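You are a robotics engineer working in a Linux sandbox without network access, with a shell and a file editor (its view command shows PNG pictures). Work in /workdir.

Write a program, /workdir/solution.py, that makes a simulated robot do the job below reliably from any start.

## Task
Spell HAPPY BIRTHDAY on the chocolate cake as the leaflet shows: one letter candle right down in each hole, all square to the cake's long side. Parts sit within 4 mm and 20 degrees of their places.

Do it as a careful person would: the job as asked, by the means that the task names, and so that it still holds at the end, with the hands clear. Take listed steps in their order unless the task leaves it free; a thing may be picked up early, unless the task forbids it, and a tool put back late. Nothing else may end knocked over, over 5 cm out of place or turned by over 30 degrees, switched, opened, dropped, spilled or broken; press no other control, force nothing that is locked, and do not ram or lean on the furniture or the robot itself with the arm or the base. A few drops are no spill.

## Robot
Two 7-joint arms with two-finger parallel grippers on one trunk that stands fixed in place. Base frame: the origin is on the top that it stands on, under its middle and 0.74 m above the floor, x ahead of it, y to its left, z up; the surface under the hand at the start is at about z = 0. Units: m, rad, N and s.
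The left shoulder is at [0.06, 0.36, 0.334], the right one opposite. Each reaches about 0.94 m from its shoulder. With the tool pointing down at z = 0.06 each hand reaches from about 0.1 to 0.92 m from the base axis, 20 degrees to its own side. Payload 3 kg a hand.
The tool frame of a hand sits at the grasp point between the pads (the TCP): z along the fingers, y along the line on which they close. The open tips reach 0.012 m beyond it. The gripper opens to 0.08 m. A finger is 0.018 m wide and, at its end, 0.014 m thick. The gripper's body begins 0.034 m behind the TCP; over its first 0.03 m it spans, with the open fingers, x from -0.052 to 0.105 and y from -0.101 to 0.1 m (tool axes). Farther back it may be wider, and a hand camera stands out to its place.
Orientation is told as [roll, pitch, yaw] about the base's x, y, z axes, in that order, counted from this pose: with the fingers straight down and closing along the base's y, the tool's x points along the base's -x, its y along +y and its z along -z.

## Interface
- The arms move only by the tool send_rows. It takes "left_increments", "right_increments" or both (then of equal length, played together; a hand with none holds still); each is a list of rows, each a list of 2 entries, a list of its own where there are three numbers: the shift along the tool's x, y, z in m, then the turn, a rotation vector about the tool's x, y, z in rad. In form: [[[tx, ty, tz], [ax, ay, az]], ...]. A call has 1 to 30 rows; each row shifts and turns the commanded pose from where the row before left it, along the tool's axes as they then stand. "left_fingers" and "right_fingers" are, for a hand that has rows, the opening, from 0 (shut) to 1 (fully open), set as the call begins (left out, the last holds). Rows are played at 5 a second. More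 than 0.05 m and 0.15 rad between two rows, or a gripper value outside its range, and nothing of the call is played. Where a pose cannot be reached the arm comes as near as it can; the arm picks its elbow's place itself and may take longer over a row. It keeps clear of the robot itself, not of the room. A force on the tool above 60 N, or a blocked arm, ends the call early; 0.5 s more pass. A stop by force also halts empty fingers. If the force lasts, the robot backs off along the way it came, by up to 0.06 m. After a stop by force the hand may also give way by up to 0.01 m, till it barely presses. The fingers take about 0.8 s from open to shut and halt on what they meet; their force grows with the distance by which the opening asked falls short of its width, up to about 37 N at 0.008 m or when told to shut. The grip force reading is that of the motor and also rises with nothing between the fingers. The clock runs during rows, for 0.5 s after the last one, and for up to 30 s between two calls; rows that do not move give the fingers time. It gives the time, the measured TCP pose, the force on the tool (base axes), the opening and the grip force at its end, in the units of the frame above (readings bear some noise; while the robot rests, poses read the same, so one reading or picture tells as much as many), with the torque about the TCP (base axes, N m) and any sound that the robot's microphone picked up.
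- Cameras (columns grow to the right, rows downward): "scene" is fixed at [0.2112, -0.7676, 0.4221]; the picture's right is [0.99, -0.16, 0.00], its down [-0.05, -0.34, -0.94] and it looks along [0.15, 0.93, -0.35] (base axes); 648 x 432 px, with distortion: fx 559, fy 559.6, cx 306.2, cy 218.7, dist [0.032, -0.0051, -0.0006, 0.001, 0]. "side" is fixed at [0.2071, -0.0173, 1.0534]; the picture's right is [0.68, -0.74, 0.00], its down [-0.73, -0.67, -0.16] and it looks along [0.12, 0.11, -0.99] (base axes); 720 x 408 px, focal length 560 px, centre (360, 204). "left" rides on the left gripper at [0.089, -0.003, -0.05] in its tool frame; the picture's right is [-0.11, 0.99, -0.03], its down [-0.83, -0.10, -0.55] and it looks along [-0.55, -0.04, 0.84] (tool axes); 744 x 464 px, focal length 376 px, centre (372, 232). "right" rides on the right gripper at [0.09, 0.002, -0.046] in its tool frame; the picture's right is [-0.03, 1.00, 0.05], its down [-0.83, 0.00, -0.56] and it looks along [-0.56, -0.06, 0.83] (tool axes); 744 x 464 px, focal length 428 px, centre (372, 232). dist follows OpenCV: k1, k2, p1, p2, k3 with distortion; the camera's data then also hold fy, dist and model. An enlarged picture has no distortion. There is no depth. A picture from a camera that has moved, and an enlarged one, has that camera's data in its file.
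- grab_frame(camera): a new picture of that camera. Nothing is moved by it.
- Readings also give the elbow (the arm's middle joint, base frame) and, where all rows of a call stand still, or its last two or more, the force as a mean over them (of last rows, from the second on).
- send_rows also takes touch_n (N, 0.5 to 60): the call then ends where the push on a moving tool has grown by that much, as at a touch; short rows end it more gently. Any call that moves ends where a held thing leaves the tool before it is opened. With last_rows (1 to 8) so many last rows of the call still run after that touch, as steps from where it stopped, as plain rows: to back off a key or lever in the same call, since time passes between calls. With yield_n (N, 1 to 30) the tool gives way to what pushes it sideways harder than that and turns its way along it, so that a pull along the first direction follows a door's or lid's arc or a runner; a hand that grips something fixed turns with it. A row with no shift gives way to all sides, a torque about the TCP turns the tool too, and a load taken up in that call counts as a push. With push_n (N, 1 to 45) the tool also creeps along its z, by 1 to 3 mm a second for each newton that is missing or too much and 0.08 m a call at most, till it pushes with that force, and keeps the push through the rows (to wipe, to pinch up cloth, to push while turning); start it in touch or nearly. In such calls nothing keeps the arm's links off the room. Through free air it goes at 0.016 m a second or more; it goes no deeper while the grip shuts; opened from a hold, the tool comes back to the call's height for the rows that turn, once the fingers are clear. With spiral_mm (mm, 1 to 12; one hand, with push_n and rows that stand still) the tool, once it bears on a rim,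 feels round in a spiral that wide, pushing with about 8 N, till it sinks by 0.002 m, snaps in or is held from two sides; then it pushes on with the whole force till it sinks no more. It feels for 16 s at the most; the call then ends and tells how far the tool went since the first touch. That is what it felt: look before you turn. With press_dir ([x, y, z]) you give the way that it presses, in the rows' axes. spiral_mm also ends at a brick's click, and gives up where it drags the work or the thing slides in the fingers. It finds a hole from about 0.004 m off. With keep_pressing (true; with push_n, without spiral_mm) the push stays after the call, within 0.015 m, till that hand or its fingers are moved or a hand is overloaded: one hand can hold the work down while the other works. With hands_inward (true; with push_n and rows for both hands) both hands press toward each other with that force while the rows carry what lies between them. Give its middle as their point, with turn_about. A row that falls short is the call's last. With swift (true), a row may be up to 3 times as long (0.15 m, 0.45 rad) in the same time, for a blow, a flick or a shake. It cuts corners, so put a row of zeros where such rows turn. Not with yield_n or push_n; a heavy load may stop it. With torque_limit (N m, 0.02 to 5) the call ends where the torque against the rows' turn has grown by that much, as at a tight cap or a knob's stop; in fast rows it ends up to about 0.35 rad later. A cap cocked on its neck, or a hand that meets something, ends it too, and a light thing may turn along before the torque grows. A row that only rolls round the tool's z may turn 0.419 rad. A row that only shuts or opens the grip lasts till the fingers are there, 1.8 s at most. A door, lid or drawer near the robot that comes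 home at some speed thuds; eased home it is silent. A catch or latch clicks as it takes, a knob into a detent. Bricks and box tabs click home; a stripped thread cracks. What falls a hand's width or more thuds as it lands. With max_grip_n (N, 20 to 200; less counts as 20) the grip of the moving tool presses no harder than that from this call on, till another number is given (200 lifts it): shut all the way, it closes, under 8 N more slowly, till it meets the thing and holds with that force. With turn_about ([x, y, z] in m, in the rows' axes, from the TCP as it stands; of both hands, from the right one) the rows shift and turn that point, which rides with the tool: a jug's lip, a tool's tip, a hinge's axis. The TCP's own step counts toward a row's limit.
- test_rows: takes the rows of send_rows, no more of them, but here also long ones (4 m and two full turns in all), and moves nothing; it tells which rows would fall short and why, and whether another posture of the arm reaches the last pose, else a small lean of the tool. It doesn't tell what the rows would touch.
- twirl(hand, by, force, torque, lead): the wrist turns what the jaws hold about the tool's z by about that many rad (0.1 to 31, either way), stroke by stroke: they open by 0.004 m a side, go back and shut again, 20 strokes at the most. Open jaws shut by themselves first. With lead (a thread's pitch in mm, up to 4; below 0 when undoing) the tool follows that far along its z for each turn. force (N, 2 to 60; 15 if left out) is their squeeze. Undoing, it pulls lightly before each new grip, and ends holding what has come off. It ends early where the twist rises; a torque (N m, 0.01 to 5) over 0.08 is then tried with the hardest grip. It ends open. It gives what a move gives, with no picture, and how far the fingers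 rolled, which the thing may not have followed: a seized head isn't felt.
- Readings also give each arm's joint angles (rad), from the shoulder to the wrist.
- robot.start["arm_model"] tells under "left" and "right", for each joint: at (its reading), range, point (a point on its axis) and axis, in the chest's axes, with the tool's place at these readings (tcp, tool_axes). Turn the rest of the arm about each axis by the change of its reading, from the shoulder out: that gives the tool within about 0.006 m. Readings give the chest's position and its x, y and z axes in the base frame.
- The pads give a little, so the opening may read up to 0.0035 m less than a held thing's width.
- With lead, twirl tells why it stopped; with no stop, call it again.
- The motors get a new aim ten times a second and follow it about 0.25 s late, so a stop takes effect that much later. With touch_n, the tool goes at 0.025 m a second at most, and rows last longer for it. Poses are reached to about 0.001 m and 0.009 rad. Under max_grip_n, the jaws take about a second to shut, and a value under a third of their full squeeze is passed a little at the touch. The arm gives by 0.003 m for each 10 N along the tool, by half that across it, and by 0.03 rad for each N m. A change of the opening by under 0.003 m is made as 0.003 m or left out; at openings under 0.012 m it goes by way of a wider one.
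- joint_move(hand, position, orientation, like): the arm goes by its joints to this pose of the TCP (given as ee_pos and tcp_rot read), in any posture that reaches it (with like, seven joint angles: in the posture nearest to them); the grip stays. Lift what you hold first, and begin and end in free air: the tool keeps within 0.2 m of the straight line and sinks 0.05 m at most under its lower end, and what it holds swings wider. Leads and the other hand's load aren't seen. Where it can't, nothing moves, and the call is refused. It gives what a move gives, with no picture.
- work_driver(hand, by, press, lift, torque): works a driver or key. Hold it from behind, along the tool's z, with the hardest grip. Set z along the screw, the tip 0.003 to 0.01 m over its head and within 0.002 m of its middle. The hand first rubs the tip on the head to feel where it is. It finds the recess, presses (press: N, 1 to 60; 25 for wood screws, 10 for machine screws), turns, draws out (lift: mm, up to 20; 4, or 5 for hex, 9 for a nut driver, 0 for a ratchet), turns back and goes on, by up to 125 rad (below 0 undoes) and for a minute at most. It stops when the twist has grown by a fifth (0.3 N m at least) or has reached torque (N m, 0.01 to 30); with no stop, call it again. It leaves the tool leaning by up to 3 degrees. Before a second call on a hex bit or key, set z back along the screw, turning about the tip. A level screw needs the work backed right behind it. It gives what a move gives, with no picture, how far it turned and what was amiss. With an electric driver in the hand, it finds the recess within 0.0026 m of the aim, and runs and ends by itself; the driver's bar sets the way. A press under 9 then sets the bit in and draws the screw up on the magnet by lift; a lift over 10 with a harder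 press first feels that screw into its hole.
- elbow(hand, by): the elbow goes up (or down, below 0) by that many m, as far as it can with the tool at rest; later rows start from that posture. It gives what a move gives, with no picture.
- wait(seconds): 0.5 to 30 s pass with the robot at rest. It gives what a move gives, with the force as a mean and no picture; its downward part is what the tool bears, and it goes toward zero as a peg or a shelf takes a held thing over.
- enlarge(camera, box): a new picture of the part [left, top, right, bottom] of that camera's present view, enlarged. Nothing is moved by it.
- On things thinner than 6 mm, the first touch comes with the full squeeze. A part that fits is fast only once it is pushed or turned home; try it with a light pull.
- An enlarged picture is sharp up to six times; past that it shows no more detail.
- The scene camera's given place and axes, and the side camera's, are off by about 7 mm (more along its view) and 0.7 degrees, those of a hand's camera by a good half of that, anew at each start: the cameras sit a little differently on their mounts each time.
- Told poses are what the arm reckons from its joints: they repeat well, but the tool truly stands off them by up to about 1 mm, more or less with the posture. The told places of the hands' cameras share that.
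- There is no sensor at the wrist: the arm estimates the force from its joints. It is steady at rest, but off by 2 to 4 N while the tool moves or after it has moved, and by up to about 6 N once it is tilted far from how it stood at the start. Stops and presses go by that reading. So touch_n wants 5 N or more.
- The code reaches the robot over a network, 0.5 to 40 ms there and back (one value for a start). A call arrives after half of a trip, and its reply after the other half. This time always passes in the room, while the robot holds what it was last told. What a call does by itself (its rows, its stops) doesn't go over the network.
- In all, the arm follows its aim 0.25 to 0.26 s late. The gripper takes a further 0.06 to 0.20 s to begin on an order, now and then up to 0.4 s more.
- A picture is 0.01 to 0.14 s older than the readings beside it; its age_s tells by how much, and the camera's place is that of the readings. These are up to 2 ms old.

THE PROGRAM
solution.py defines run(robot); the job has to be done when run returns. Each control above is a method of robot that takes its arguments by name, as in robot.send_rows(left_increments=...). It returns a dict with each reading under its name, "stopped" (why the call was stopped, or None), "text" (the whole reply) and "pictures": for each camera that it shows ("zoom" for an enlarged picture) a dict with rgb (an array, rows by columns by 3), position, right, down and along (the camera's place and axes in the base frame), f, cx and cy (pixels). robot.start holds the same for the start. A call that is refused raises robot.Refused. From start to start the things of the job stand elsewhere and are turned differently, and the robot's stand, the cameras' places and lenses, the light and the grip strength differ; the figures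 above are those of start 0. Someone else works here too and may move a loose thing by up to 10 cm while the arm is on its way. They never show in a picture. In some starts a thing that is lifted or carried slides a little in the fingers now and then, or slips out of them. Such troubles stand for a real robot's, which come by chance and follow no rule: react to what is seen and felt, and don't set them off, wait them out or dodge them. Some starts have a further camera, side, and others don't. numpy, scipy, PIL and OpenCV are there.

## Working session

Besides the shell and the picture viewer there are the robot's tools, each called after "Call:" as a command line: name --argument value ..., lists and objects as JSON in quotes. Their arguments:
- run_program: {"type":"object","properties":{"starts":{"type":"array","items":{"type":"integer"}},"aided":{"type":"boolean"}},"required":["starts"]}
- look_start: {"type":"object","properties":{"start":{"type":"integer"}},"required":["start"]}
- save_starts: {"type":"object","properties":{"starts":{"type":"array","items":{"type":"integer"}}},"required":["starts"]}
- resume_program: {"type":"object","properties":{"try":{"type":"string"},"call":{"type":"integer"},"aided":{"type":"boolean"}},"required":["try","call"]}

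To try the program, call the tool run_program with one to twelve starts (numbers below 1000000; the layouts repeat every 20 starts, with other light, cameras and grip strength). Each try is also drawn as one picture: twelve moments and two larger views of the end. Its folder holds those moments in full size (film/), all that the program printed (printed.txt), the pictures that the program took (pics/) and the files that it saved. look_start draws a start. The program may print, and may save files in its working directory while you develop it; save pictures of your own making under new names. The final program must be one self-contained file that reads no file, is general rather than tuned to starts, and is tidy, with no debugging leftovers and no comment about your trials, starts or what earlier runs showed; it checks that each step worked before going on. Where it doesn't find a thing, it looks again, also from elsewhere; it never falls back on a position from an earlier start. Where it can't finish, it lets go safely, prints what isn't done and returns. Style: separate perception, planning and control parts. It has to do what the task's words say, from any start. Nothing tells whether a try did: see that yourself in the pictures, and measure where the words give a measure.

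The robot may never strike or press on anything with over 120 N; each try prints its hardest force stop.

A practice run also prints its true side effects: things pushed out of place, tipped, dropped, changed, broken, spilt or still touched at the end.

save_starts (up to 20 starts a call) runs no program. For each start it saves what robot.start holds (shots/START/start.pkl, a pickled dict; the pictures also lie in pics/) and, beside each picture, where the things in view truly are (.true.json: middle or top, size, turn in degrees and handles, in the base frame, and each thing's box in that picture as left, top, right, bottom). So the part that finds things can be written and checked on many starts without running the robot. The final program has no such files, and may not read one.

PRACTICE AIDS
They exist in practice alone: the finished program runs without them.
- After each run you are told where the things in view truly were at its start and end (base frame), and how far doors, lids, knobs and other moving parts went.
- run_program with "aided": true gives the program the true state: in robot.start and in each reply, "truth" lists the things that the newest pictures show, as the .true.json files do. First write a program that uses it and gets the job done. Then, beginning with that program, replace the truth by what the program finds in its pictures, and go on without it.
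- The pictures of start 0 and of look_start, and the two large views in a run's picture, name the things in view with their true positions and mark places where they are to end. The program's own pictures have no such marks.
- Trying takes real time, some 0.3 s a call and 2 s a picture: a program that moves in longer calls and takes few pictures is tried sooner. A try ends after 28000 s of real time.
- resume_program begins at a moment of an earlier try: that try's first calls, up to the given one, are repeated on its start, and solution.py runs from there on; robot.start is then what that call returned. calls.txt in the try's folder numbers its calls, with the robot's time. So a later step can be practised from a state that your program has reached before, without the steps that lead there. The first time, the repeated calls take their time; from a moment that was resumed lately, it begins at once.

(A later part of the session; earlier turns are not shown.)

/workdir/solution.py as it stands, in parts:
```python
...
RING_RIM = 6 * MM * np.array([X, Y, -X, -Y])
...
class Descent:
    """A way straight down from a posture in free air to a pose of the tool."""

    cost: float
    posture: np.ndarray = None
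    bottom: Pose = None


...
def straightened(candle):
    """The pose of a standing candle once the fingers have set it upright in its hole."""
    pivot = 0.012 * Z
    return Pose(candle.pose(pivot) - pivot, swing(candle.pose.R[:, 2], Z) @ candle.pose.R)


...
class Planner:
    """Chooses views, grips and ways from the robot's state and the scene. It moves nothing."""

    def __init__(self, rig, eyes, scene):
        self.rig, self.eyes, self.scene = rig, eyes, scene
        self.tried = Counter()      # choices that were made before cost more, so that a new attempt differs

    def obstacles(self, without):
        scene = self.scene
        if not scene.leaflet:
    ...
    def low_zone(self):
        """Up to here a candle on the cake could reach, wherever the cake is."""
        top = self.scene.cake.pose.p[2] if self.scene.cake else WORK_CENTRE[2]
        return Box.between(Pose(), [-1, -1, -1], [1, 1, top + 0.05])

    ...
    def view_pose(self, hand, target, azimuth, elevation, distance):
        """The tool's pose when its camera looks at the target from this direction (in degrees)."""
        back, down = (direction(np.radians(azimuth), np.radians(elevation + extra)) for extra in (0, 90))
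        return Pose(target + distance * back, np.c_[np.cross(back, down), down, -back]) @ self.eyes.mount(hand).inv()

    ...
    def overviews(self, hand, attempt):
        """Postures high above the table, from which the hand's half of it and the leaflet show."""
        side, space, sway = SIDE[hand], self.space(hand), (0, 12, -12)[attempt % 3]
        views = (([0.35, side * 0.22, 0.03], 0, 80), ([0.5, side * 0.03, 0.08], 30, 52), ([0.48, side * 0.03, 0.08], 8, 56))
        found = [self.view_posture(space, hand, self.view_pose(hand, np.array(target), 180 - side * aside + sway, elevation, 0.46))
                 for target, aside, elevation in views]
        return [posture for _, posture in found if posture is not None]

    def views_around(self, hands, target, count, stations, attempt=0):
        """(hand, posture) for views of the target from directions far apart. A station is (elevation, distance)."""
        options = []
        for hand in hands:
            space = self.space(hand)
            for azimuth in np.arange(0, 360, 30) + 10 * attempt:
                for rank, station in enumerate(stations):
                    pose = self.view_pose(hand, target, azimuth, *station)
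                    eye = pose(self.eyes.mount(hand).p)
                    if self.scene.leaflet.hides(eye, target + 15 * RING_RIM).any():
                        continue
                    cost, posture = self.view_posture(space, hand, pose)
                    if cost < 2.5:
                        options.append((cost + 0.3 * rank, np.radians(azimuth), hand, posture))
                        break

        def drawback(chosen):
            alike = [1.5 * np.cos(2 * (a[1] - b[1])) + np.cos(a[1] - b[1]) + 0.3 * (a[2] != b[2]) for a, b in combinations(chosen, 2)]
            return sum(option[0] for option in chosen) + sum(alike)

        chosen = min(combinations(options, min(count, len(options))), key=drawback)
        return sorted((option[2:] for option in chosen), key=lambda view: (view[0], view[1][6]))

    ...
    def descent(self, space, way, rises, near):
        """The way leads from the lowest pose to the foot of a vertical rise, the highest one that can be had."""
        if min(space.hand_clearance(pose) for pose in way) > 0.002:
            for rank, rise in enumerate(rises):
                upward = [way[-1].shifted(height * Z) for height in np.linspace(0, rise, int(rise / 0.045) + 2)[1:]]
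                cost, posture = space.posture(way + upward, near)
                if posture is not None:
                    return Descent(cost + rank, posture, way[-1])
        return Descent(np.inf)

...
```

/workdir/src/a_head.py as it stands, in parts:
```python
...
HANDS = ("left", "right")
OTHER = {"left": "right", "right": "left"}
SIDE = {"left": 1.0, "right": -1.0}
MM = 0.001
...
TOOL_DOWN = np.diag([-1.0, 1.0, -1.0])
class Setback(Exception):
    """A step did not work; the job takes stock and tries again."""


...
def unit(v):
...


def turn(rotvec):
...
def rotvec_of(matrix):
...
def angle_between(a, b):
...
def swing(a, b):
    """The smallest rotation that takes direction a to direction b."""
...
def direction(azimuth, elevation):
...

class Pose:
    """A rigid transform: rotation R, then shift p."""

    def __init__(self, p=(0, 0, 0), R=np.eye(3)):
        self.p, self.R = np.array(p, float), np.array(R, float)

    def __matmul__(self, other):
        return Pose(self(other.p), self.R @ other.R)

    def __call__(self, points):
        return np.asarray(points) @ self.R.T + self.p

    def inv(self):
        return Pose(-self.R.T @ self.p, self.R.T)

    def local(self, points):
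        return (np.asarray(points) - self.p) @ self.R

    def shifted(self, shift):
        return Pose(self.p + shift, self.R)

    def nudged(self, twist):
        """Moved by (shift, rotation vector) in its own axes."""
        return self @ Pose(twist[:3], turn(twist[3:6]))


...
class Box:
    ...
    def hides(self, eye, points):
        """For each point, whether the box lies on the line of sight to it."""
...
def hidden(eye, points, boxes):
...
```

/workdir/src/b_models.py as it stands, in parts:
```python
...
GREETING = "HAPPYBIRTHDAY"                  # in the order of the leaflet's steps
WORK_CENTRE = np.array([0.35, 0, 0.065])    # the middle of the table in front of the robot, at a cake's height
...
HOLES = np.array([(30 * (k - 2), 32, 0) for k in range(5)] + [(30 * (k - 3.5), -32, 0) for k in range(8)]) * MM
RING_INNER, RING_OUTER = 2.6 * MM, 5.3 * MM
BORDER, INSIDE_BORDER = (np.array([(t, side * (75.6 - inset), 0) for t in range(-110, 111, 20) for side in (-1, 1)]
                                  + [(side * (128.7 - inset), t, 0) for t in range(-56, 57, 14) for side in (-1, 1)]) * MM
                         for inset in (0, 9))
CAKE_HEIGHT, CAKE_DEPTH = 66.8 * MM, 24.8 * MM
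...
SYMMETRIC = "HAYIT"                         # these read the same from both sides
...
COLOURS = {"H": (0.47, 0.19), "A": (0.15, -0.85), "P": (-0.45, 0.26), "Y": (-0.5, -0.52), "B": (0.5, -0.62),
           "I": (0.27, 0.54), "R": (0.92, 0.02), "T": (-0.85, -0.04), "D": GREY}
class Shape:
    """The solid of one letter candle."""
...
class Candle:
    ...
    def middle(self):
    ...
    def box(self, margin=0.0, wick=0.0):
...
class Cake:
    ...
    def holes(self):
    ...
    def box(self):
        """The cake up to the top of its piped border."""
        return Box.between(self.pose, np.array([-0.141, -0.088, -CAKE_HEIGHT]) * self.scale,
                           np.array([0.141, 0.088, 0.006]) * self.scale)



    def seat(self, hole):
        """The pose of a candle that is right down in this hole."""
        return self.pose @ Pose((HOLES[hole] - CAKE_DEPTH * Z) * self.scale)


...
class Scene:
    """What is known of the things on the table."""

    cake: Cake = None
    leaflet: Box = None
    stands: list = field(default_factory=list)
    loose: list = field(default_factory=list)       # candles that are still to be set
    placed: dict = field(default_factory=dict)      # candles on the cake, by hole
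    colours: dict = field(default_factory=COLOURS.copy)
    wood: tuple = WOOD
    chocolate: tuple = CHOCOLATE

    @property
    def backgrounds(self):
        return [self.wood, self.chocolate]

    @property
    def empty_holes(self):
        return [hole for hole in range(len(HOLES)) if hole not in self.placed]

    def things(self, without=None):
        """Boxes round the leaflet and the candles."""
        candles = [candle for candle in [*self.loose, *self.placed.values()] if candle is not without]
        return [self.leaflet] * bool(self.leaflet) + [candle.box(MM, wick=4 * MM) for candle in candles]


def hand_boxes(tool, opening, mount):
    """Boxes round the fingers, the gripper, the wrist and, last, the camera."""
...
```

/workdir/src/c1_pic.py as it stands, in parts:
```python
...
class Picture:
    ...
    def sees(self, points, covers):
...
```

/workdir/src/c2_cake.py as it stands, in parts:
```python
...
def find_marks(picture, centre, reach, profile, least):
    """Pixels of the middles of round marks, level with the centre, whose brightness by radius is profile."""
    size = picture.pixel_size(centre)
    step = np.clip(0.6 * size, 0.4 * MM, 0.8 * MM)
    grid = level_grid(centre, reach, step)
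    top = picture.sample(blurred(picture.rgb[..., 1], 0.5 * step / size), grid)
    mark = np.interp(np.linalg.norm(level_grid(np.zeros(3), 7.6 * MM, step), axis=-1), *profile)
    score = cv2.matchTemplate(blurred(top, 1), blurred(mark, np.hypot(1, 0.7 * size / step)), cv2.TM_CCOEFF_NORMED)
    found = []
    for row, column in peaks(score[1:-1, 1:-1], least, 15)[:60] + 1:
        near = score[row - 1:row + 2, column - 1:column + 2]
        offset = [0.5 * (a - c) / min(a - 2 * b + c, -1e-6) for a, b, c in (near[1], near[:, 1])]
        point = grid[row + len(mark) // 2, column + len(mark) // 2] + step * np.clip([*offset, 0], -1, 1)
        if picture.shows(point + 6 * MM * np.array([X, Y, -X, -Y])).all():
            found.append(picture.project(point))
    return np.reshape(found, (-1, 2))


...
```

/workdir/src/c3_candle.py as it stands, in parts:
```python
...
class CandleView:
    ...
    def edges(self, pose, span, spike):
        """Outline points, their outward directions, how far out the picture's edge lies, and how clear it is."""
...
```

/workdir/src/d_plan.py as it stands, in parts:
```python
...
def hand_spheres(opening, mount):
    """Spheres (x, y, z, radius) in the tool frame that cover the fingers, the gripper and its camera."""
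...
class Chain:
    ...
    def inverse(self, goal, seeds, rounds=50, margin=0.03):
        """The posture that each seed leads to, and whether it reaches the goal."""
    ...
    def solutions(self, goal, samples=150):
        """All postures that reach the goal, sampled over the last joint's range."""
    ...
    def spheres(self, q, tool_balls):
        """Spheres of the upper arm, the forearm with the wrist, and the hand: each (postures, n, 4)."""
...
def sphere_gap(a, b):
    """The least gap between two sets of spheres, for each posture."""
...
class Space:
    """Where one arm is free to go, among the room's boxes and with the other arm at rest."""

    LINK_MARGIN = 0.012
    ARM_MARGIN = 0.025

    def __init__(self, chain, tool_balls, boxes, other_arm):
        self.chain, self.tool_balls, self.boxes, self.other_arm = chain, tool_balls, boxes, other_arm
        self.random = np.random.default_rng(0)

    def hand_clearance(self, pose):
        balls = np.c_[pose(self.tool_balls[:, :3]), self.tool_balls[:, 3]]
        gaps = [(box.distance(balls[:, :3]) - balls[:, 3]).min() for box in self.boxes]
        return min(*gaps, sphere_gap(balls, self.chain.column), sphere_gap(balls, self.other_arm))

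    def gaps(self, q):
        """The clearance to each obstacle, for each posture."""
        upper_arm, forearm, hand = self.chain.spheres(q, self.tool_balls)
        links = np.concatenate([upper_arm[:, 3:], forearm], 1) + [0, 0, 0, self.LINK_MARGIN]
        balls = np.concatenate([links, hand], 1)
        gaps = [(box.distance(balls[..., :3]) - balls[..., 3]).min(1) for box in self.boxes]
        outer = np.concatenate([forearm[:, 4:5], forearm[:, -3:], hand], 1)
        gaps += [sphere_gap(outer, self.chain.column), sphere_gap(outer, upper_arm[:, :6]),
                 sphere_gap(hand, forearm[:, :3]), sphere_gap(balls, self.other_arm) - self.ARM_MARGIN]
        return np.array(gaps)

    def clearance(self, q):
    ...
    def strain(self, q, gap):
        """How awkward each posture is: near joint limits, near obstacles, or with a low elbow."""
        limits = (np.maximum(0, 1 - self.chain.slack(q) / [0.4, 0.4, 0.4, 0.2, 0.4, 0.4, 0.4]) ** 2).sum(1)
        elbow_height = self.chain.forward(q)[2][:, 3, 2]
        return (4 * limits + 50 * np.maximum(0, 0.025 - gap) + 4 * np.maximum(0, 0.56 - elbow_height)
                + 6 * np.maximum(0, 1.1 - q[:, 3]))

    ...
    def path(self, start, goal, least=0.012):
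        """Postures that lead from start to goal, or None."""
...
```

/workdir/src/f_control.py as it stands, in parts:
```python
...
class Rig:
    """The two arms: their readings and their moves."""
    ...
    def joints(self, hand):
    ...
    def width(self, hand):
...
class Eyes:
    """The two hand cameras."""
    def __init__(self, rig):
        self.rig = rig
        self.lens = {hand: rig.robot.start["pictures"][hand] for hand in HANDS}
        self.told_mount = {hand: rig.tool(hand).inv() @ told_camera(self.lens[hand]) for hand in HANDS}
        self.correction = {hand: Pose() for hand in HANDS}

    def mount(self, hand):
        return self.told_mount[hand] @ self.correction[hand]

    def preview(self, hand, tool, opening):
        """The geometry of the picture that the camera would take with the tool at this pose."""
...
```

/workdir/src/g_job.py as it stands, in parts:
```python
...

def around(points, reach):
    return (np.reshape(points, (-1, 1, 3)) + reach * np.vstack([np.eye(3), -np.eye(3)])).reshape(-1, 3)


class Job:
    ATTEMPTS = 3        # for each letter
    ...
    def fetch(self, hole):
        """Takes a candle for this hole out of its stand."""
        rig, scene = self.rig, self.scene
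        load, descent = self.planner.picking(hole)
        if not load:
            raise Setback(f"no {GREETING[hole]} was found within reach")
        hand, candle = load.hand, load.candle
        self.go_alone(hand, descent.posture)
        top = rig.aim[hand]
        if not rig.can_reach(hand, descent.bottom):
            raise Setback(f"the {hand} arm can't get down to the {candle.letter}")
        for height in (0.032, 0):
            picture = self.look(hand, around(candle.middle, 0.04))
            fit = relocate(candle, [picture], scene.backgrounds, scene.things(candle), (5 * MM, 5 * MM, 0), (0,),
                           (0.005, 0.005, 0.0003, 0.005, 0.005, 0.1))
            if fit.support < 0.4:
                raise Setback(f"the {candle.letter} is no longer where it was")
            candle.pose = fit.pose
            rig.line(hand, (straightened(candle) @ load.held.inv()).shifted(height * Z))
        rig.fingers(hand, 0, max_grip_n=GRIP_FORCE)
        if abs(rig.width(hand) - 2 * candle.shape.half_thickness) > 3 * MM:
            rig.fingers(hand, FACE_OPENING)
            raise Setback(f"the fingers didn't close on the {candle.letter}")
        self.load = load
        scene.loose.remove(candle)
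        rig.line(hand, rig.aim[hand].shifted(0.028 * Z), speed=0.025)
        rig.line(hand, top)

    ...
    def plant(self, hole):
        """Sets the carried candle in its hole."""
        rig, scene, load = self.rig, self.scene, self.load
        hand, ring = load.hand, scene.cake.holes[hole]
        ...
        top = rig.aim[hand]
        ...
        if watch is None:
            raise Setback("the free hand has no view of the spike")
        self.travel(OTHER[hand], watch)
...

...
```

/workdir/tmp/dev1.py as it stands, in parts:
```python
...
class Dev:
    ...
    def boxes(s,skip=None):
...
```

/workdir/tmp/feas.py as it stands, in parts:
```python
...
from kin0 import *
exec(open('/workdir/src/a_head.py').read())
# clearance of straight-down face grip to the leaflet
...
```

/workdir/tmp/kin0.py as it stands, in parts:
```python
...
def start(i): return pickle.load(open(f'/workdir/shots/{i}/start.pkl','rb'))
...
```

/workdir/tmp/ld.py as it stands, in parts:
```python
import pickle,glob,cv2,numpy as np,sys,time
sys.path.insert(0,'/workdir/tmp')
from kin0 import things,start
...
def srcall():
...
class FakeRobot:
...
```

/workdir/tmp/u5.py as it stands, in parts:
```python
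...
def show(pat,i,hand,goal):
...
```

```bash
cd /workdir && cp -r src tmp/src_v1 && python - <<'E'
def sub(p,a,b,n=1):
    s=open(p).read(); assert a in s,(p,a); open(p,'w').write(s.replace(a,b,n))
def between(p,a,b,new):
    s=open(p).read(); i=s.index(a); j=s.index(b,i) if b else len(s); open(p,'w').write(s[:i]+new+s[j:])
sub('src/a_head.py','''    """A step did not work; the job takes stock and tries again."""
''','''    """A step did not work; the job gets clear and tries again."""


class Surprise(Setback):
    """Things aren't where they were; the job has to take stock anew."""
''')
sub('src/a_head.py','''class Pose:''','''def around(points, reach):
    return (np.reshape(points, (-1, 1, 3)) + reach * np.vstack([np.eye(3), -np.eye(3)])).reshape(-1, 3)


class Pose:''')
sub('src/a_head.py','''    def nudged(self, twist):''','''    def angle_to(self, other):
        return np.linalg.norm(rotvec_of(self.R.T @ other.R))

    def nudged(self, twist):''')
sub('src/b_models.py','''0.006]) * self.scale)



''','''0.006]) * self.scale)

    def is_plain(self, points):
        """For each point on its top, whether there is just icing: no ring and no border."""
        inside = (np.abs(self.pose.local(points)) < INSIDE_BORDER.max(0) * self.scale)[:, :2].all(1)
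        return inside & (np.linalg.norm(points[:, None] - self.holes, axis=2).min(1) > 9 * MM)

''')
between('src/b_models.py','    loose: list = field','    colours: dict','''    off_cake: list = field(default_factory=list)    # candles in the stands, or fallen
    on_cake: dict = field(default_factory=dict)     # candles in the cake, by hole
    done: set = field(default_factory=set)          # holes whose own letter sits right
''')
between('src/b_models.py','        return [hole for hole in range(len(HOLES)) if hole not in self.placed]','        return [self.leaflet]','''        return [hole for hole in range(len(HOLES)) if hole not in self.on_cake]

    def remove(self, candle):
        self.off_cake = [other for other in self.off_cake if other is not candle]
        self.on_cake = {hole: other for hole, other in self.on_cake.items() if other is not candle}

    def move_cake(self, cake):
        for candle in self.on_cake.values():
            candle.pose = cake.pose @ self.cake.pose.inv() @ candle.pose
        self.cake = cake

    def things(self, without=None):
        """Boxes round the leaflet and the candles."""
        candles = [candle for candle in [*self.off_cake, *self.on_cake.values()] if candle is not without]
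''')
sub('src/b_models.py','RING_INNER, RING_OUTER = 2.6 * MM, 5.3 * MM\n','RING_INNER, RING_OUTER = 2.6 * MM, 5.3 * MM\nRING_RIM = 6 * MM * np.array([X, Y, -X, -Y])\n')
sub('src/c2_cake.py','point + 6 * MM * np.array([X, Y, -X, -Y])','point + RING_RIM')
# ---- space
sub('src/d_plan.py','    ARM_MARGIN = 0.025\n','    ARM_MARGIN = 0.032      # the robot keeps this far from itself\n')
sub('src/d_plan.py','''        self.random = np.random.default_rng(0)
''','''        self.column_margins = np.outer(np.interp(tool_balls[:, 2], [-0.14, -0.1, -0.04, -0.02], [12, 33, 33, 28]), [0, 0, 0, MM])
        self.random = np.random.default_rng()
''')
sub('src/d_plan.py','sphere_gap(balls, self.chain.column), sphere_gap(balls, self.other_arm))','sphere_gap(balls + self.column_margins, self.chain.column),\n                   sphere_gap(balls, self.other_arm) - self.ARM_MARGIN)')
between('src/d_plan.py','        outer = np.concatenate([forearm[:, 4:5]','        return np.array(gaps)','''        wrist = forearm[:, [4, -3, -2, -1]] + [0, 0, 0, self.LINK_MARGIN]
        gaps += [sphere_gap(np.concatenate([wrist, hand + self.column_margins], 1), self.chain.column),
                 sphere_gap(np.concatenate([wrist, hand], 1), upper_arm[:, :6]),
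                 sphere_gap(hand, forearm[:, :3]), sphere_gap(balls, self.other_arm) - self.ARM_MARGIN]
''')
sub('src/d_plan.py','near joint limits, near obstacles, or with a low elbow."""','near joint limits or obstacles, with a low or straight elbow, or a twisted forearm."""')
sub('src/d_plan.py','+ 6 * np.maximum(0, 1.1 - q[:, 3]))','+ 6 * np.maximum(0, 1.1 - q[:, 3]) + np.maximum(0, np.abs(q[:, 4]) - 1.5))')
E
cat > src/e_choose.py <<'E'
# ======================================================================================
# Planning: views, grips and transfers
# ======================================================================================

REST = np.array([0.15, -0.7, 0, 2.0, 0, 1.5, 0])    # raised, above the arm's own side of the table
TRUNK = Box.between(Pose(), [-0.3, -0.04, 0], [0.1, 0.04, 1.2])
IDLE_OPENING = 0.026
HOVER_HEIGHT, HOVER_OFFSET = 0.011, 0.023           # of the spike's tip, above the icing and beside its row

# Grips as (drawback, headings, tilt). At headings 0 and 180 the pads lie on the letter's faces, else on its edges.
FACES, EDGES = (0, 180), (90, 270)
UPRIGHT_GRIPS = ((0, FACES, 0), (0.4, FACES, 12), (0.8, FACES, 24), (1.6, FACES, 36),
                 (2.5, EDGES, 0), (2.8, EDGES, -12), (3, EDGES, 24), (4, EDGES, 55), (4, EDGES, 62))
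FALLEN_GRIPS = tuple((0, EDGES, tilt) for tilt in (90, 80, -75, -65, -55))


@dataclass
class Descent:
    """A way straight down from a posture in free air to a pose of the tool."""

    cost: float
    posture: np.ndarray = None
    bottom: Pose = None


@dataclass
class Load:
    """A candle in a hand: its pose in the tool frame, its width between the pads, and the way to where it was."""

    hand: str
    candle: Candle
    held: Pose
    width: float
    source: Descent = None

    @property
    def opening(self):
        return self.width + 0.016

    def tool_for(self, pose):
        return pose @ self.held.inv()


@dataclass
class Placing:
    """How a load gets into a hole. Hover and seat are poses of the candle."""

    cost: float
    hole: int = None
    posture: np.ndarray = None
    hover: Pose = None
    seat: Pose = None
    own_view: bool = False      # whether the holding hand's camera sees the hovering spike and the ring


def straightened(candle):
    """The pose of a standing candle once the fingers have set it upright in its hole."""
    if not candle.upright:
        return candle.pose
    pivot = 0.012 * Z
    return Pose(candle.pose(pivot) - pivot, swing(candle.pose.R[:, 2], Z) @ candle.pose.R)


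def grip_on(candle, hand, heading, tilt):
    """The load that a grip gives. The tilt leans the hand about the pads' axis, and raises its camera."""
    shape, R = candle.shape, turn(np.radians(heading) * Z) @ TOOL_DOWN @ turn(np.radians(tilt) * Y)
    if heading in FACES:
        return Load(hand, candle, Pose((shape.length - 14 * MM) * Z, R).inv(), 2 * shape.half_thickness)
    widest = shape.corners[shape.corners[:, 0] > shape.corners[:, 0].max() - 0.4 * MM, 2].max()
    point = np.clip(widest, shape.length - 24 * MM, shape.length - 11 * MM) * Z
    if candle.upright:
        point = point - abs(tilt) / 10 * MM * R[:, 2]
    else:
        up = candle.pose.R[2]
        point = point + (np.abs(up @ R) @ [9 * MM, 0, 12 * MM] + 2.2 * MM - shape.half_thickness) * up
    return Load(hand, candle, Pose(point, R).inv(), 2 * shape.half_width)


class Planner:
    """Chooses views, grips and ways from the robot's state and the scene. It moves nothing."""

    def __init__(self, rig, eyes, scene):
        self.rig, self.eyes, self.scene = rig, eyes, scene
        self.tried = Counter()      # choices that were made before cost more, so that a new attempt differs

    # ----- free space

    def walls(self):
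        """Bounds that the arms keep within: one wall stands behind the leaflet, and one left of the stands."""
        left = max((stand.pose.p[1] + stand.half.max() + 0.12 for stand in self.scene.stands), default=0)
        walls = [Box.between(Pose(), [x, max(left, y), -1], [2, 2, 2]) for x, y in ((-1, 0.51), (0.3, 0.45))]
        leaflet = self.scene.leaflet
        if not leaflet:
            return walls + [Box.between(Pose(), [0.6, -2, -1], [2, 2, 2])]
        top = Pose(leaflet.pose(leaflet.half[1] * Y), swing(X, leaflet.pose.R[:, 2] * [-1, -1, 0]))
        return walls + [Box.between(top @ Pose(R=turn(angle * Z)), [0, -2, -1], [2, 2, 2]) for angle in (-0.14, 0.14)]

    def obstacles(self, without):
        scene, room = self.scene, [TRUNK] + self.walls() + self.eyes.fixed_cameras
        if not scene.leaflet:
            return room + [Box.between(Pose(), [0.2, -1, -1], [1, 1, 0.29])]
        table = Box.between(Pose(), [-1, -1, -1], [1, 1, scene.cake.table_height])
        return room + [table, scene.cake.box()] + scene.stands + scene.things(without)

    def arm_spheres(self, hand, postures):
        chain = self.rig.chain[hand]
        parts = chain.spheres(postures, hand_spheres(IDLE_OPENING, self.eyes.mount(hand)))
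        return np.vstack([chain.column] + [part.reshape(-1, 4) for part in parts])

    def space(self, hand, opening=IDLE_OPENING, without=None, other_postures=REST):
        return Space(self.rig.chain[hand], hand_spheres(opening, self.eyes.mount(hand)), self.obstacles(without),
                     self.arm_spheres(OTHER[hand], other_postures))

    def low_zone(self):
        """Up to here a candle on the cake could reach, wherever the cake is."""
        top = self.scene.cake.pose.p[2] if self.scene.cake else WORK_CENTRE[2]
        return Box.between(Pose(), [-1, -1, -1], [1, 1, top + 0.05])

    def route(self, hand, posture, load):
        space = self.space(hand, self.rig.width(hand), other_postures=self.rig.joints(OTHER[hand]))
        space.boxes.append(self.low_zone())
        if load and load.hand == hand:
            balls = np.c_[load.held(np.outer([-0.006, 0.015, 0.046], Z)), [0.008, 0.01, 0.018]]
            space = Space(space.chain, np.vstack([space.tool_balls, balls]), space.boxes, space.other_arm)
        return space.path(self.rig.joints(hand), posture)

    # ----- views

    def view_pose(self, hand, target, azimuth, elevation, distance):
        """The tool's pose when its camera looks at the target from this direction (in degrees)."""
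        back, down = (direction(np.radians(azimuth), np.radians(elevation + extra)) for extra in (0, 90))
        return Pose(target + distance * back, np.c_[np.cross(back, down), down, -back]) @ self.eyes.mount(hand).inv()

    def view_posture(self, space, hand, pose):
        if space.hand_clearance(pose) < 0.02:
            return np.inf, None
        return space.posture([pose], self.rig.joints(hand), least=0.015)

    def overviews(self, hand, attempt):
        """Postures high above the table, from which the hand's half of it and the leaflet show."""
        side, space, sway = SIDE[hand], self.space(hand), (0, 12, -12)[attempt % 3]
        views = (([0.35, side * 0.22, 0.03], 0, 80), ([0.5, side * 0.03, 0.08], 30, 52), ([0.48, side * 0.03, 0.08], 8, 56))
        found = [self.view_posture(space, hand, self.view_pose(hand, np.array(target), 180 - side * aside + sway, elevation, 0.46))
                 for target, aside, elevation in views]
        return [posture for _, posture in found if posture is not None]

    def views_around(self, hands, target, count, stations, attempt=0):
        """(hand, posture) for views of the target from directions far apart. A station is (elevation, distance)."""
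        options = []
        for hand in hands:
            space = self.space(hand)
            for azimuth in np.arange(0, 360, 30) + 10 * attempt:
                for rank, station in enumerate(stations):
                    pose = self.view_pose(hand, target, azimuth, *station)
                    eye = pose(self.eyes.mount(hand).p)
                    if self.scene.leaflet.hides(eye, target + 15 * RING_RIM).any():
                        continue
                    cost, posture = self.view_posture(space, hand, pose)
                    if cost < 2.5:
                        options.append((cost + 0.3 * rank, np.radians(azimuth), hand, posture))
                        break

        def drawback(chosen):
            alike = [1.5 * np.cos(2 * (a[1] - b[1])) + np.cos(a[1] - b[1]) + 0.3 * (a[2] != b[2]) for a, b in combinations(chosen, 2)]
            return sum(option[0] for option in chosen) + sum(alike)

        chosen = min(combinations(options, min(count, len(options))), key=drawback)
        return sorted((option[2:] for option in chosen), key=lambda view: (view[0], view[1][6]))

    def watching(self, load, placing, pictures=()):
        """The cost of the free hand's best view of the hovering spike and its hole, and the posture for it.

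        The view should cross that of the holding hand and those of the given pictures.
        """
        holder, hand, cake = load.hand, OTHER[load.hand], self.scene.cake
        hover, seated, ring = load.tool_for(placing.hover), load.tool_for(placing.seat), cake.holes[placing.hole]
        postures = [self.rig.chain[holder].inverse(pose, placing.posture)[0][0] for pose in (hover, seated, seated.shifted(0.09 * Z))]
        space = self.space(hand, other_postures=np.array([placing.posture] + postures))
        things = self.scene.things(load.candle)
        covers = things + hand_boxes(hover, load.width, self.eyes.mount(holder)) + [replace(load.candle, pose=placing.hover).box()]
        spike = placing.hover(np.outer([-4, 2, 8, 14, 20], MM * Z))
        eyes = [picture.camera.p for picture in pictures] or [hover(self.eyes.mount(holder).p)] * placing.own_view
        taken = unit((np.reshape(eyes, (-1, 3)) - ring) * [1, 1, 0])
        options = []
        for azimuth, elevation, distance in product(range(0, 360, 12), (22, 30, 38, 46, 54), (0.26, 0.33, 0.42, 0.52)):
            eye = spike[2] + distance * direction(*np.radians([azimuth, elevation]))
            behind = eye + (spike - eye) * (eye[2] - ring[2]) / (eye[2] - spike[:, 2:])
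            if np.linalg.norm(behind - ring, axis=1).min() > 9 * MM:
                alike = np.sum(np.abs(taken @ direction(np.radians(azimuth), 0)) ** 3)
                options.append((1.5 * np.mean(~cake.is_plain(behind)) + 2 * alike + 3 * (distance - 0.26) + abs(elevation - 36) / 30
                                + self.tried[hand, azimuth // 36], eye, behind, (azimuth, elevation, distance)))
        best = (np.inf, None)
        for drawback, eye, behind, view in sorted(options, key=lambda option: option[0]):
            if drawback + 0.4 > best[0]:
                break
            if not hidden(eye, np.vstack([spike, ring + RING_RIM]), covers).any():
                cost, posture = self.view_posture(space, hand, self.view_pose(hand, spike[2], *view))
                best = min(best, (drawback + cost + 1.5 * hidden(eye, behind, things).mean(), posture), key=lambda entry: entry[0])
        return best

    def watch_posture(self, load, placing, pictures):
        hand, posture = OTHER[load.hand], self.watching(load, placing, pictures)[1]
        if posture is None:
            raise Setback("the free hand has no view of the spike")
        x, y, _ = self.rig.chain[hand].pose(posture)(self.eyes.mount(hand).p) - placing.hover.p
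        self.tried[hand, round(np.degrees(np.arctan2(y, x))) % 360 // 36] += 1
        return posture

    # ----- transfers

    def descent(self, space, way, rises, near):
        """The way leads from the lowest pose to the foot of a vertical rise, the highest one that can be had."""
        if min(space.hand_clearance(pose) for pose in way) > 0.002:
            for rank, rise in enumerate(rises):
                upward = [way[-1].shifted(height * Z) for height in np.linspace(0, rise, int(rise / 0.045) + 2)[1:]]
                cost, posture = space.posture(way + upward, near)
                if posture is not None:
                    return Descent(cost + rank, posture, way[-1])
        return Descent(np.inf)

    def hovering(self, load, hole, seat):
        """Where the spike can hang beside its hole, over plain icing, and whether its own hand's camera sees both."""
        cake, ring = self.scene.cake, HOLES[hole] * self.scene.cake.scale
        poses = [Pose(cake.pose(ring + [aside * MM, -np.sign(ring[1]) * HOVER_OFFSET, HOVER_HEIGHT]), seat.R)
                 for aside in (0, 20, -20, 40, -40, 55, -55) if abs(ring[0] + aside * MM) < 0.108 * cake.scale]
        for pose in poses:
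            covers = self.scene.things(load.candle) + [replace(load.candle, pose=pose).box()]
            view = self.eyes.preview(load.hand, load.tool_for(pose), load.width)
            if view.camera.p[2] > pose.p[2] + 0.04 and view.sees(np.vstack([cake.pose(ring) + RING_RIM, pose(9 * MM * Z)]), covers).all():
                return pose, True
        return poses[0], False

    def insertion(self, load, hole, heading, near):
        """How the load gets into this hole, turned by the heading (in degrees) from square."""
        seat = self.scene.cake.seat(hole) @ Pose(R=turn(np.radians(heading) * Z))
        space = self.space(load.hand, load.opening, load.candle)
        if space.hand_clearance(load.tool_for(seat)) < 0.002:
            return Placing(np.inf)
        hover, own_view = self.hovering(load, hole, seat)
        descent = self.descent(space, [load.tool_for(pose) for pose in (seat, seat.shifted(0.035 * Z), hover)], (0.07, 0.055), near)
        return Placing(descent.cost + 1.5 * (not own_view), hole, descent.posture, hover, seat, own_view)

    def parking(self, load, hole, near):
        """How the load gets into a spare hole, from which it can be taken again with a better grip."""
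        scene, letter = self.scene, load.candle.letter
        spare = [other for other in scene.empty_holes if GREETING[other] != letter]
        options = [self.insertion(load, other, heading, near)
                   for other in spare[::-2][:3] or [hole] for heading in range(0, 360, 30 if spare else 10)]
        for placing in sorted(options, key=lambda option: option.cost):
            if np.isfinite(placing.cost):
                parked = replace(load.candle, pose=placing.seat)
                if any(np.isfinite(self.approach(grip_on(parked, hand, heading, 0), load.candle).cost)
                       for hand, heading in product(HANDS, FACES)):
                    return replace(placing, cost=placing.cost + 3)
        return Placing(np.inf)

    def placing(self, load, hole, near, limit=np.inf):
        """How the load gets into its hole or, with a grip that doesn't allow for that, into a spare one."""
        headings = FACES if load.candle.letter in SYMMETRIC else FACES[:1]
        options = [self.insertion(load, hole, heading, near) for heading in headings]
        if limit > 3 and not any(np.isfinite(option.cost) for option in options):
            options = [self.parking(load, hole, near)]
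        options = [replace(option, cost=option.cost + self.watching(load, option)[0] / 2) for option in options if option.cost < limit]
        return min(options, key=lambda option: option.cost, default=Placing(np.inf))

    def approach(self, load, without):
        """The descent to a candle that is to be taken."""
        tool = load.tool_for(straightened(load.candle))
        rise = self.scene.cake.pose.p[2] + 0.125 - tool.p[2]
        return self.descent(self.space(load.hand, load.opening, without), [tool], (rise, rise - 0.04), REST)

    def candidates(self, hole):
        """The candles with this hole's letter. One that is parked, fallen or close to an arm's base goes first."""
        scene = self.scene
        parked = [candle for other, candle in scene.on_cake.items() if other not in scene.done]
        pressing = [candle for candle in scene.off_cake if not candle.upright
                    or any(np.linalg.norm((candle.middle - chain.shoulder)[:2]) < 0.2 for chain in self.rig.chain.values())]
        return [[candle for candle in group if candle.letter == GREETING[hole]] for group in (parked, pressing, scene.off_cake)]

    def picking(self, hole):
        """Which candle which hand should take for this hole, and how."""
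        for candles in self.candidates(hole):
            options = []
            for candle, hand in product(candles, HANDS):
                for drawback, headings, tilt in UPRIGHT_GRIPS if candle.upright else FALLEN_GRIPS:
                    for heading in headings:
                        key = (*np.round(candle.middle[:2] / 0.03), hand, heading)
                        options.append((drawback + 2 * self.tried[key], key, grip_on(candle, hand, heading, tilt)))
            best = (np.inf, None, None)
            for drawback, key, load in sorted(options, key=lambda option: option[0]):
                if drawback + 1.5 > best[0]:
                    break
                load.source = self.approach(load, load.candle)
                cost = drawback + load.source.cost
                if cost + 0.7 < best[0]:
                    cost += self.placing(load, hole, load.source.posture, best[0] - cost - 0.4).cost
                    best = min(best, (cost, key, load), key=lambda entry: entry[0])
            if best[2]:
                self.tried[best[1]] += 1
                return best[2]
        raise Surprise(f"no {GREETING[hole]} was found within reach")


E
python - <<'E'
import os; os.chdir('/workdir')
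def sub(p,a,b,n=1):
    s=open(p).read(); assert a in s,(p,a); open(p,'w').write(s.replace(a,b,n))
def between(p,a,b,new):
    s=open(p).read(); i=s.index(a); j=s.index(b,i) if b else len(s); open(p,'w').write(s[:i]+new+s[j:])
open('tmp/ed.py','w').write('''import os; os.chdir('/workdir')
def sub(p,a,b,n=1):
    s=open(p).read(); assert a in s,(p,a); open(p,'w').write(s.replace(a,b,n))
def between(p,a,b,new):
    s=open(p).read(); i=s.index(a); j=s.index(b,i) if b else len(s); open(p,'w').write(s[:i]+new+s[j:])
''')
sub('src/f_control.py','''        self.correction = {hand: Pose() for hand in HANDS}
''','''        self.correction = {hand: Pose() for hand in HANDS}
        self.fixed_cameras = [Box(Pose(shot["position"]), np.full(3, 0.04))
                              for name, shot in rig.robot.start["pictures"].items() if name not in HANDS]
''')
E
cat > tmp/v1.py <<'E'
exec(open('/workdir/tmp/ld.py').read()); srcall()
def truescene(i):
    T=things(i); c=[t for t in T if 'cake' in t['name']][0]; s=c['size'][0]/0.2962
    z0=c['foot_top_z'][0]; sc=Scene(Cake(Pose([*c['centre'][:2],z0+CAKE_HEIGHT*s],turn(Z*np.radians(c['yaw']))),s))
    l=[t for t in T if 'leaflet' in t['name']][0]; R=turn(Z*np.radians(l['yaw']))@turn(X*np.radians(60))
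    sc.leaflet=Box(Pose(np.array(l['centre'])+0.012*R[:,2]*[1,1,0],R),np.array([0.218,0.158,0.011]))
    for t in T:
        if 'letter' in t['name']:
            sh=Shape(t['name'][7].upper(),s); sc.off_cake.append(Candle(sh,Pose(np.array(t['centre'])-sh.length/2*Z,turn(Z*np.radians(t['yaw']))),np.array(COLOURS[sh.letter])))
    for sg in (1,-1):
        P=np.array([k.pose.p[:2] for k in sc.off_cake if k.pose.p[1]*sg>0],np.float32); m,sz,a=cv2.minAreaRect(P)
        sc.stands.append(Box(Pose([*m,z0+0.013*s],turn(Z*np.radians(a))),np.array([0.105,0.105,0.013])*s))
    return sc
def plan(i):
    rig=Rig(FakeRobot(i)); eyes=Eyes(rig); sc=truescene(i); P=Planner(rig,eyes,sc); rig.reading=dict(rig.reading)
    for h in HANDS: rig.reading[h+'_joint angles']=REST
    t0=time.time(); out='%2d(%d) '%(i,len(sc.off_cake))
    out+=''.join(str(len(P.views_around(HANDS,st.pose.p+0.03*Z,3,((58,0.3),(58,0.4),(45,0.5))))) for st in sc.stands)
    hole=0
    while hole<13:
        P.tried.clear()
        try: ld=P.picking(hole)
        except Setback: out+=' !!'+GREETING[hole]; hole+=1; continue
        sc.remove(ld.candle); pl=P.placing(ld,hole,ld.source.posture); tilt=round(np.degrees(angle_between(ld.held.R[:,2],-Z)))
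        out+=' %s%s%s%s%s:%.0f'%(GREETING[hole],ld.hand[0],'E'*int(ld.width>0.012),tilt or '','' if pl.own_view else 'b',ld.source.cost+pl.cost)
        ld.candle.pose=pl.seat; sc.on_cake[pl.hole]=ld.candle
        if pl.hole==hole: sc.done.add(hole); hole+=1
        else: out+='>%d'%pl.hole
    return out+' %.0fs'%(time.time()-t0)
if __name__=='__main__':
    from multiprocessing import Pool
    with Pool(2) as p:
        for r in p.imap(plan,list(map(int,sys.argv[1:])) or range(20)): print(r,flush=True)
E
OMP_NUM_THREADS=1 OPENBLAS_NUM_THREADS=1 timeout 560 python tmp/v1.py
```

```text
 0(13) 33 Hl:3 Al:3 Pl:3 Pr:3 Yl12:3 Br:3 Ir:3 Rl:3 Tl:3 Hr12:5 Dr:2 Al:3 Yr:4 42s
 1(13) 33 Hl12:3 Al12:2 Pl12:3 Pl:4 Yl12:3 Br:3 Ir:3 Rl12:5 Tl:2 Hl:3 Dl:3 Al:4 Yl:4 52s
 2(13) 33 Hl:4 Al:3 Pr:3 Pl:4 Yl12:3 Br12:5 Ir24:4 Rl36b:10>12 Rl:4 Tl:3 Hr12:4 Dl:3 Al:4 Yr12:5 51s
 3(13) 33 Hr:3 Al:3 Pr:3 Pl:3 Yl12:2 Br:3 Ir24:3 Rl:3 Tl:3 Hl12:3 Dr:2 Al:3 Yl:4 38s
 4(13) 33 Hr:2 Al:3 Pl:3 Pr12:3 Yl:2 Br:3 Ir:3 Rl:4 Tl:3 Hr12:4 Dr:3 Ar12:3 Yl12:3 46s
 5(13) 33 Hl:3 Al:3 Pl:4 Pr:4 Yl:3 Br:4 Il12:4 Rl:4 Tl:3 Hr12:5 Dl:3 Al:4 Yr12b:6 63s
 6(13) 33 Hr12:2 Al:3 Pl:3 Pr12:3 Yl:3 Br:2 Ir:2 Rl12:4 Tr:3 Hr:3 Dr:2 Ar:3 Yr:3 39s
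 7(13) 33 Hr:3 Al:2 Pr:2 Pr:3 Yl12:2 Br36b:6 Ir:3 Rl:3 Tl:2 Hl12:5 Dr:2 Ar:2 Yl36b:4 43s
 8(13) 33 Hl:4 Al:3 Pr:3 Pl:5 Yl:3 Br:3 Ir12:4 Rl24b:8>12 Rl:3 Tr:4 Hr12:4 Dl:3 Al:4 Yl:3 64s
 9(13) 33 Hr:3 Ar:3 Pr:3 PrE24:8>12 Pl:3 Yl:3 Br:3 Ir12:3 !!R Tl:2 Hr:5 Dl12:4 !!A Yl12:3 51s
10(13) 33 Hr:2 Ar:3 Pr:3 Pr12:3 Yl12:3 Br12:5 Ir:2 Rl:3 Tl:3 Hr:3 Dr:4 Ar12:3 Yrb:5 39s
11(13) 33 Hr:3 Ar:3 Pl:3 Pr:4 Yl12:4 Br:3 Ir:2 Rl:3 Tl:3 Hr12:8 Dl:3 Al:3 Yr:4 44s
12(13) 33 Hr:3 Al:3 Pl:4 Pr:3 Yr:4 !!B Ir:3 Rl:4 Tr:4 HrE12:9>12 Hl:3 Dl:3 Ar:3 Yr12:4 59s
13(13) 33 Hr:3 Al:3 Pr12:3 Pr:3 Yl:4 !!B Ir:3 Rl:4 Tl:3 Hl12:3 Dr:3 Al:3 Yr12:4 41s
14(13) 33 Hr:3 Ar:3 Pr:3 Pl:3 Yl:3 !!B Ir:3 Rl:3 Tl:3 Hr12:4 Dr:3 Ar:4 Yr:4 52s
15(13) 33 Hr:3 Al:3 Pl:3 Pr:3 Yl:3 !!B Ir:2 Rl24b:6 Tl:3 Hl12:3 Dr:2 Ar:2 Yr:3 45s
16(13) 33 Hr:3 Al12:2 Pl12:3 Pr12:3 Yl12:3 Br:3 Ir:3 Rl:4 Tl:2 Hl:4 Dr:3 Ar12:3 Yl:4 48s
17(13) 33 Hr:3 Al:3 Pr:3 Pr:4 Yl:3 !!B Ir:3 Rl:3 Tl:2 Hl12:3 Dl:3 Ar:2 Yl36b:4 38s
18(13) 33 Hr:3 Al:3 Pr12:3 Pr12:4 Yl12:3 !!B Ir:3 Rl:4 Tl12:3 Hl12:6 Dr12:4 Ar:3 Yr24b:6 58s
19(13) 33 Hr:3 Al:2 Pr:3 Pr:3 Yl12:3 Br:3 Ir:3 Rl:5 Tr:3 Hr:4 Dr:4 Al12:4 Yl12:5 55s
```

```bash
cd /workdir && cat > tmp/v2.py <<'E'
exec(open('/workdir/tmp/v1.py').read().split("if __name__")[0])
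for i,L,hole in ((12,'B',5),(13,'B',5),(15,'B',5),(17,'B',5),(9,'A',1),(9,'R',7)):
    rig=Rig(FakeRobot(i)); eyes=Eyes(rig); sc=truescene(i); P=Planner(rig,eyes,sc)
    c=min([k for k in sc.off_cake if k.letter==L],key=lambda k:k.pose.p[0]); print(i,L,c.pose.p,np.linalg.norm(np.abs(c.pose.p[:2])-[0.06,0.36]))
    if L=='R': sc.off_cake=[k for k in sc.off_cake if k.letter not in 'API']
    for h,hd in product(HANDS,EDGES):
        s=' %s %3d'%(h[0],hd)
        for tilt in (-24,-12,0,24,40,55,62):
            ld=grip_on(c,h,hd,tilt); sp=P.space(h,ld.opening,c); T=ld.tool_for(c.pose); q=rig.chain[h].solutions(T)
            s+=' |%d: h%d %s %.1f'%(tilt,sp.hand_clearance(T)*1000,'q%d'%(sp.clearance(q).max()*1000) if len(q) else '-',P.approach(ld,c).cost)
        print(s.replace(' inf',''))
E
python tmp/v2.py
```

```text
12 B [ 0.195   0.247  -0.0026] 0.17605112893702216
 l  90 |-24: h-30 q-30 |-12: h-16 q-16 |0: h-7 q-7 |24: h-1 q-1 |40: h-22 q-22 |55: h-27 q-27 |62: h-38 q-38
 l 270 |-24: h1 q1 |-12: h1 q1 |0: h-7 q-7 |24: h-30 q-30 |40: h-44 q-43 |55: h-57 q-57 |62: h-61 q-61
 r  90 |-24: h-29 q-49 |-12: h-15 q-35 |0: h-6 q-6 |24: h-1 q-1 |40: h-22 q-22 |55: h-27 q-27 |62: h-38 q-38
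 r 270 |-24: h0 q0 |-12: h2 q2 2.8 |0: h-6 q-6 |24: h-29 q-49 |40: h-43 q-42 |55: h-56 q-55 |62: h-60 q-60
13 B [ 0.261   0.339  -0.0032] 0.2020940375171915
 l  90 |-24: h-49 - |-12: h-41 q-41 |0: h-25 q-25 |24: h-2 q-2 |40: h-21 q-21 |55: h-22 q-22 |62: h-37 q-37
 l 270 |-24: h-7 q-7 |-12: h5 q5 |0: h8 q8 |24: h-9 - |40: h-40 - |55: h-64 q-106 |62: h-73 q-100
 r  90 |-24: h-42 q-63 |-12: h-34 q-34 |0: h-19 q-19 |24: h-2 q-2 |40: h-21 q-21 |55: h-22 q-22 |62: h-37 -
 r 270 |-24: h-2 q-2 |-12: h9 q9 1.7 |0: h8 q8 2.1 |24: h-29 q-63 |40: h-60 q-119 |55: h-84 q-138 |62: h-93 q-132
15 B [0.23   0.306  0.0006] 0.1783704011320264
 l  90 |-24: h-66 - |-12: h-59 q-59 |0: h-42 q-42 |24: h-5 q-5 |40: h-22 q-22 |55: h-28 q-28 |62: h-38 q-38
 l 270 |-24: h5 q5 |-12: h2 q2 |0: h10 q10 |24: h-33 - |40: h-63 - |55: h-83 q-111 |62: h-95 q-101
 r  90 |-24: h-65 q-85 |-12: h-58 q-58 |0: h-41 q-41 |24: h-4 q-4 |40: h-22 q-22 |55: h-28 q-28 |62: h-38 q-38
 r 270 |-24: h3 q3 1.8 |-12: h0 q0 |0: h-2 q-2 |24: h-53 q-85 |40: h-83 q-142 |55: h-103 q-143 |62: h-115 q-133
17 B [0.256  0.353  0.0026] 0.1961249601657066
 l  90 |-24: h-42 - |-12: h-34 q-34 |0: h-19 q-19 |24: h-1 q-1 |40: h-22 q-22 |55: h-29 q-28 |62: h-38 q-38
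 l 270 |-24: h-2 q-1 |-12: h-3 q-3 |0: h8 q8 |24: h-15 - |40: h-44 - |55: h-65 - |62: h-75 q-96
 r  90 |-24: h-44 q-67 |-12: h-37 q-37 |0: h-22 q-22 |24: h-1 q-1 |40: h-22 q-22 |55: h-29 - |62: h-38 -
 r 270 |-24: h0 q0 |-12: h-2 q-2 |0: h7 q7 4.1 |24: h-35 q-67 |40: h-64 q-124 |55: h-85 q-132 |62: h-95 q-128
9 A [ 0.253  -0.371   0.0046] 0.1933132173442882
 l  90 |-24: h-47 q-70 |-12: h-38 q-38 |0: h-22 q-22 |24: h-5 q-5 |40: h-25 - |55: h-26 - |62: h-25 -
 l 270 |-24: h2 q2 3.2 |-12: h0 q0 |0: h0 q-5 |24: h-38 q-70 |40: h-67 q-128 |55: h-88 q-133 |62: h-99 q-130
 r  90 |-24: h-49 - |-12: h-42 q-42 |0: h-26 q-26 |24: h-5 q-5 |40: h-25 q-25 |55: h-26 q-26 |62: h-25 q-25
 r 270 |-24: h2 q2 3.2 |-12: h1 q1 |0: h0 q0 |24: h-18 - |40: h-47 - |55: h-68 q-101 |62: h-79 q-98
9 R [ 0.176  -0.363   0.0046] 0.11603878661895771
 l  90 |-24: h-109 q-132 |-12: h-91 q-91 |0: h-90 q-90 |24: h-58 q-58 |40: h-29 q-29 |55: h-9 - |62: h-27 -
 l 270 |-24: h-9 q-9 |-12: h-35 q-35 |0: h-65 q-65 |24: h-109 q-132 |40: h-113 q-131 |55: h-109 q-128 |62: h-122 q-121
 r  90 |-24: h-112 - |-12: h-95 - |0: h-97 - |24: h-65 q-65 |40: h-35 q-35 |55: h-9 q-9 |62: h-27 q-27
 r 270 |-24: h-10 q-10 |-12: h-27 q-27 |0: h-45 - |24: h-89 - |40: h-93 - |55: h-90 q-96 |62: h-102 q-102
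```

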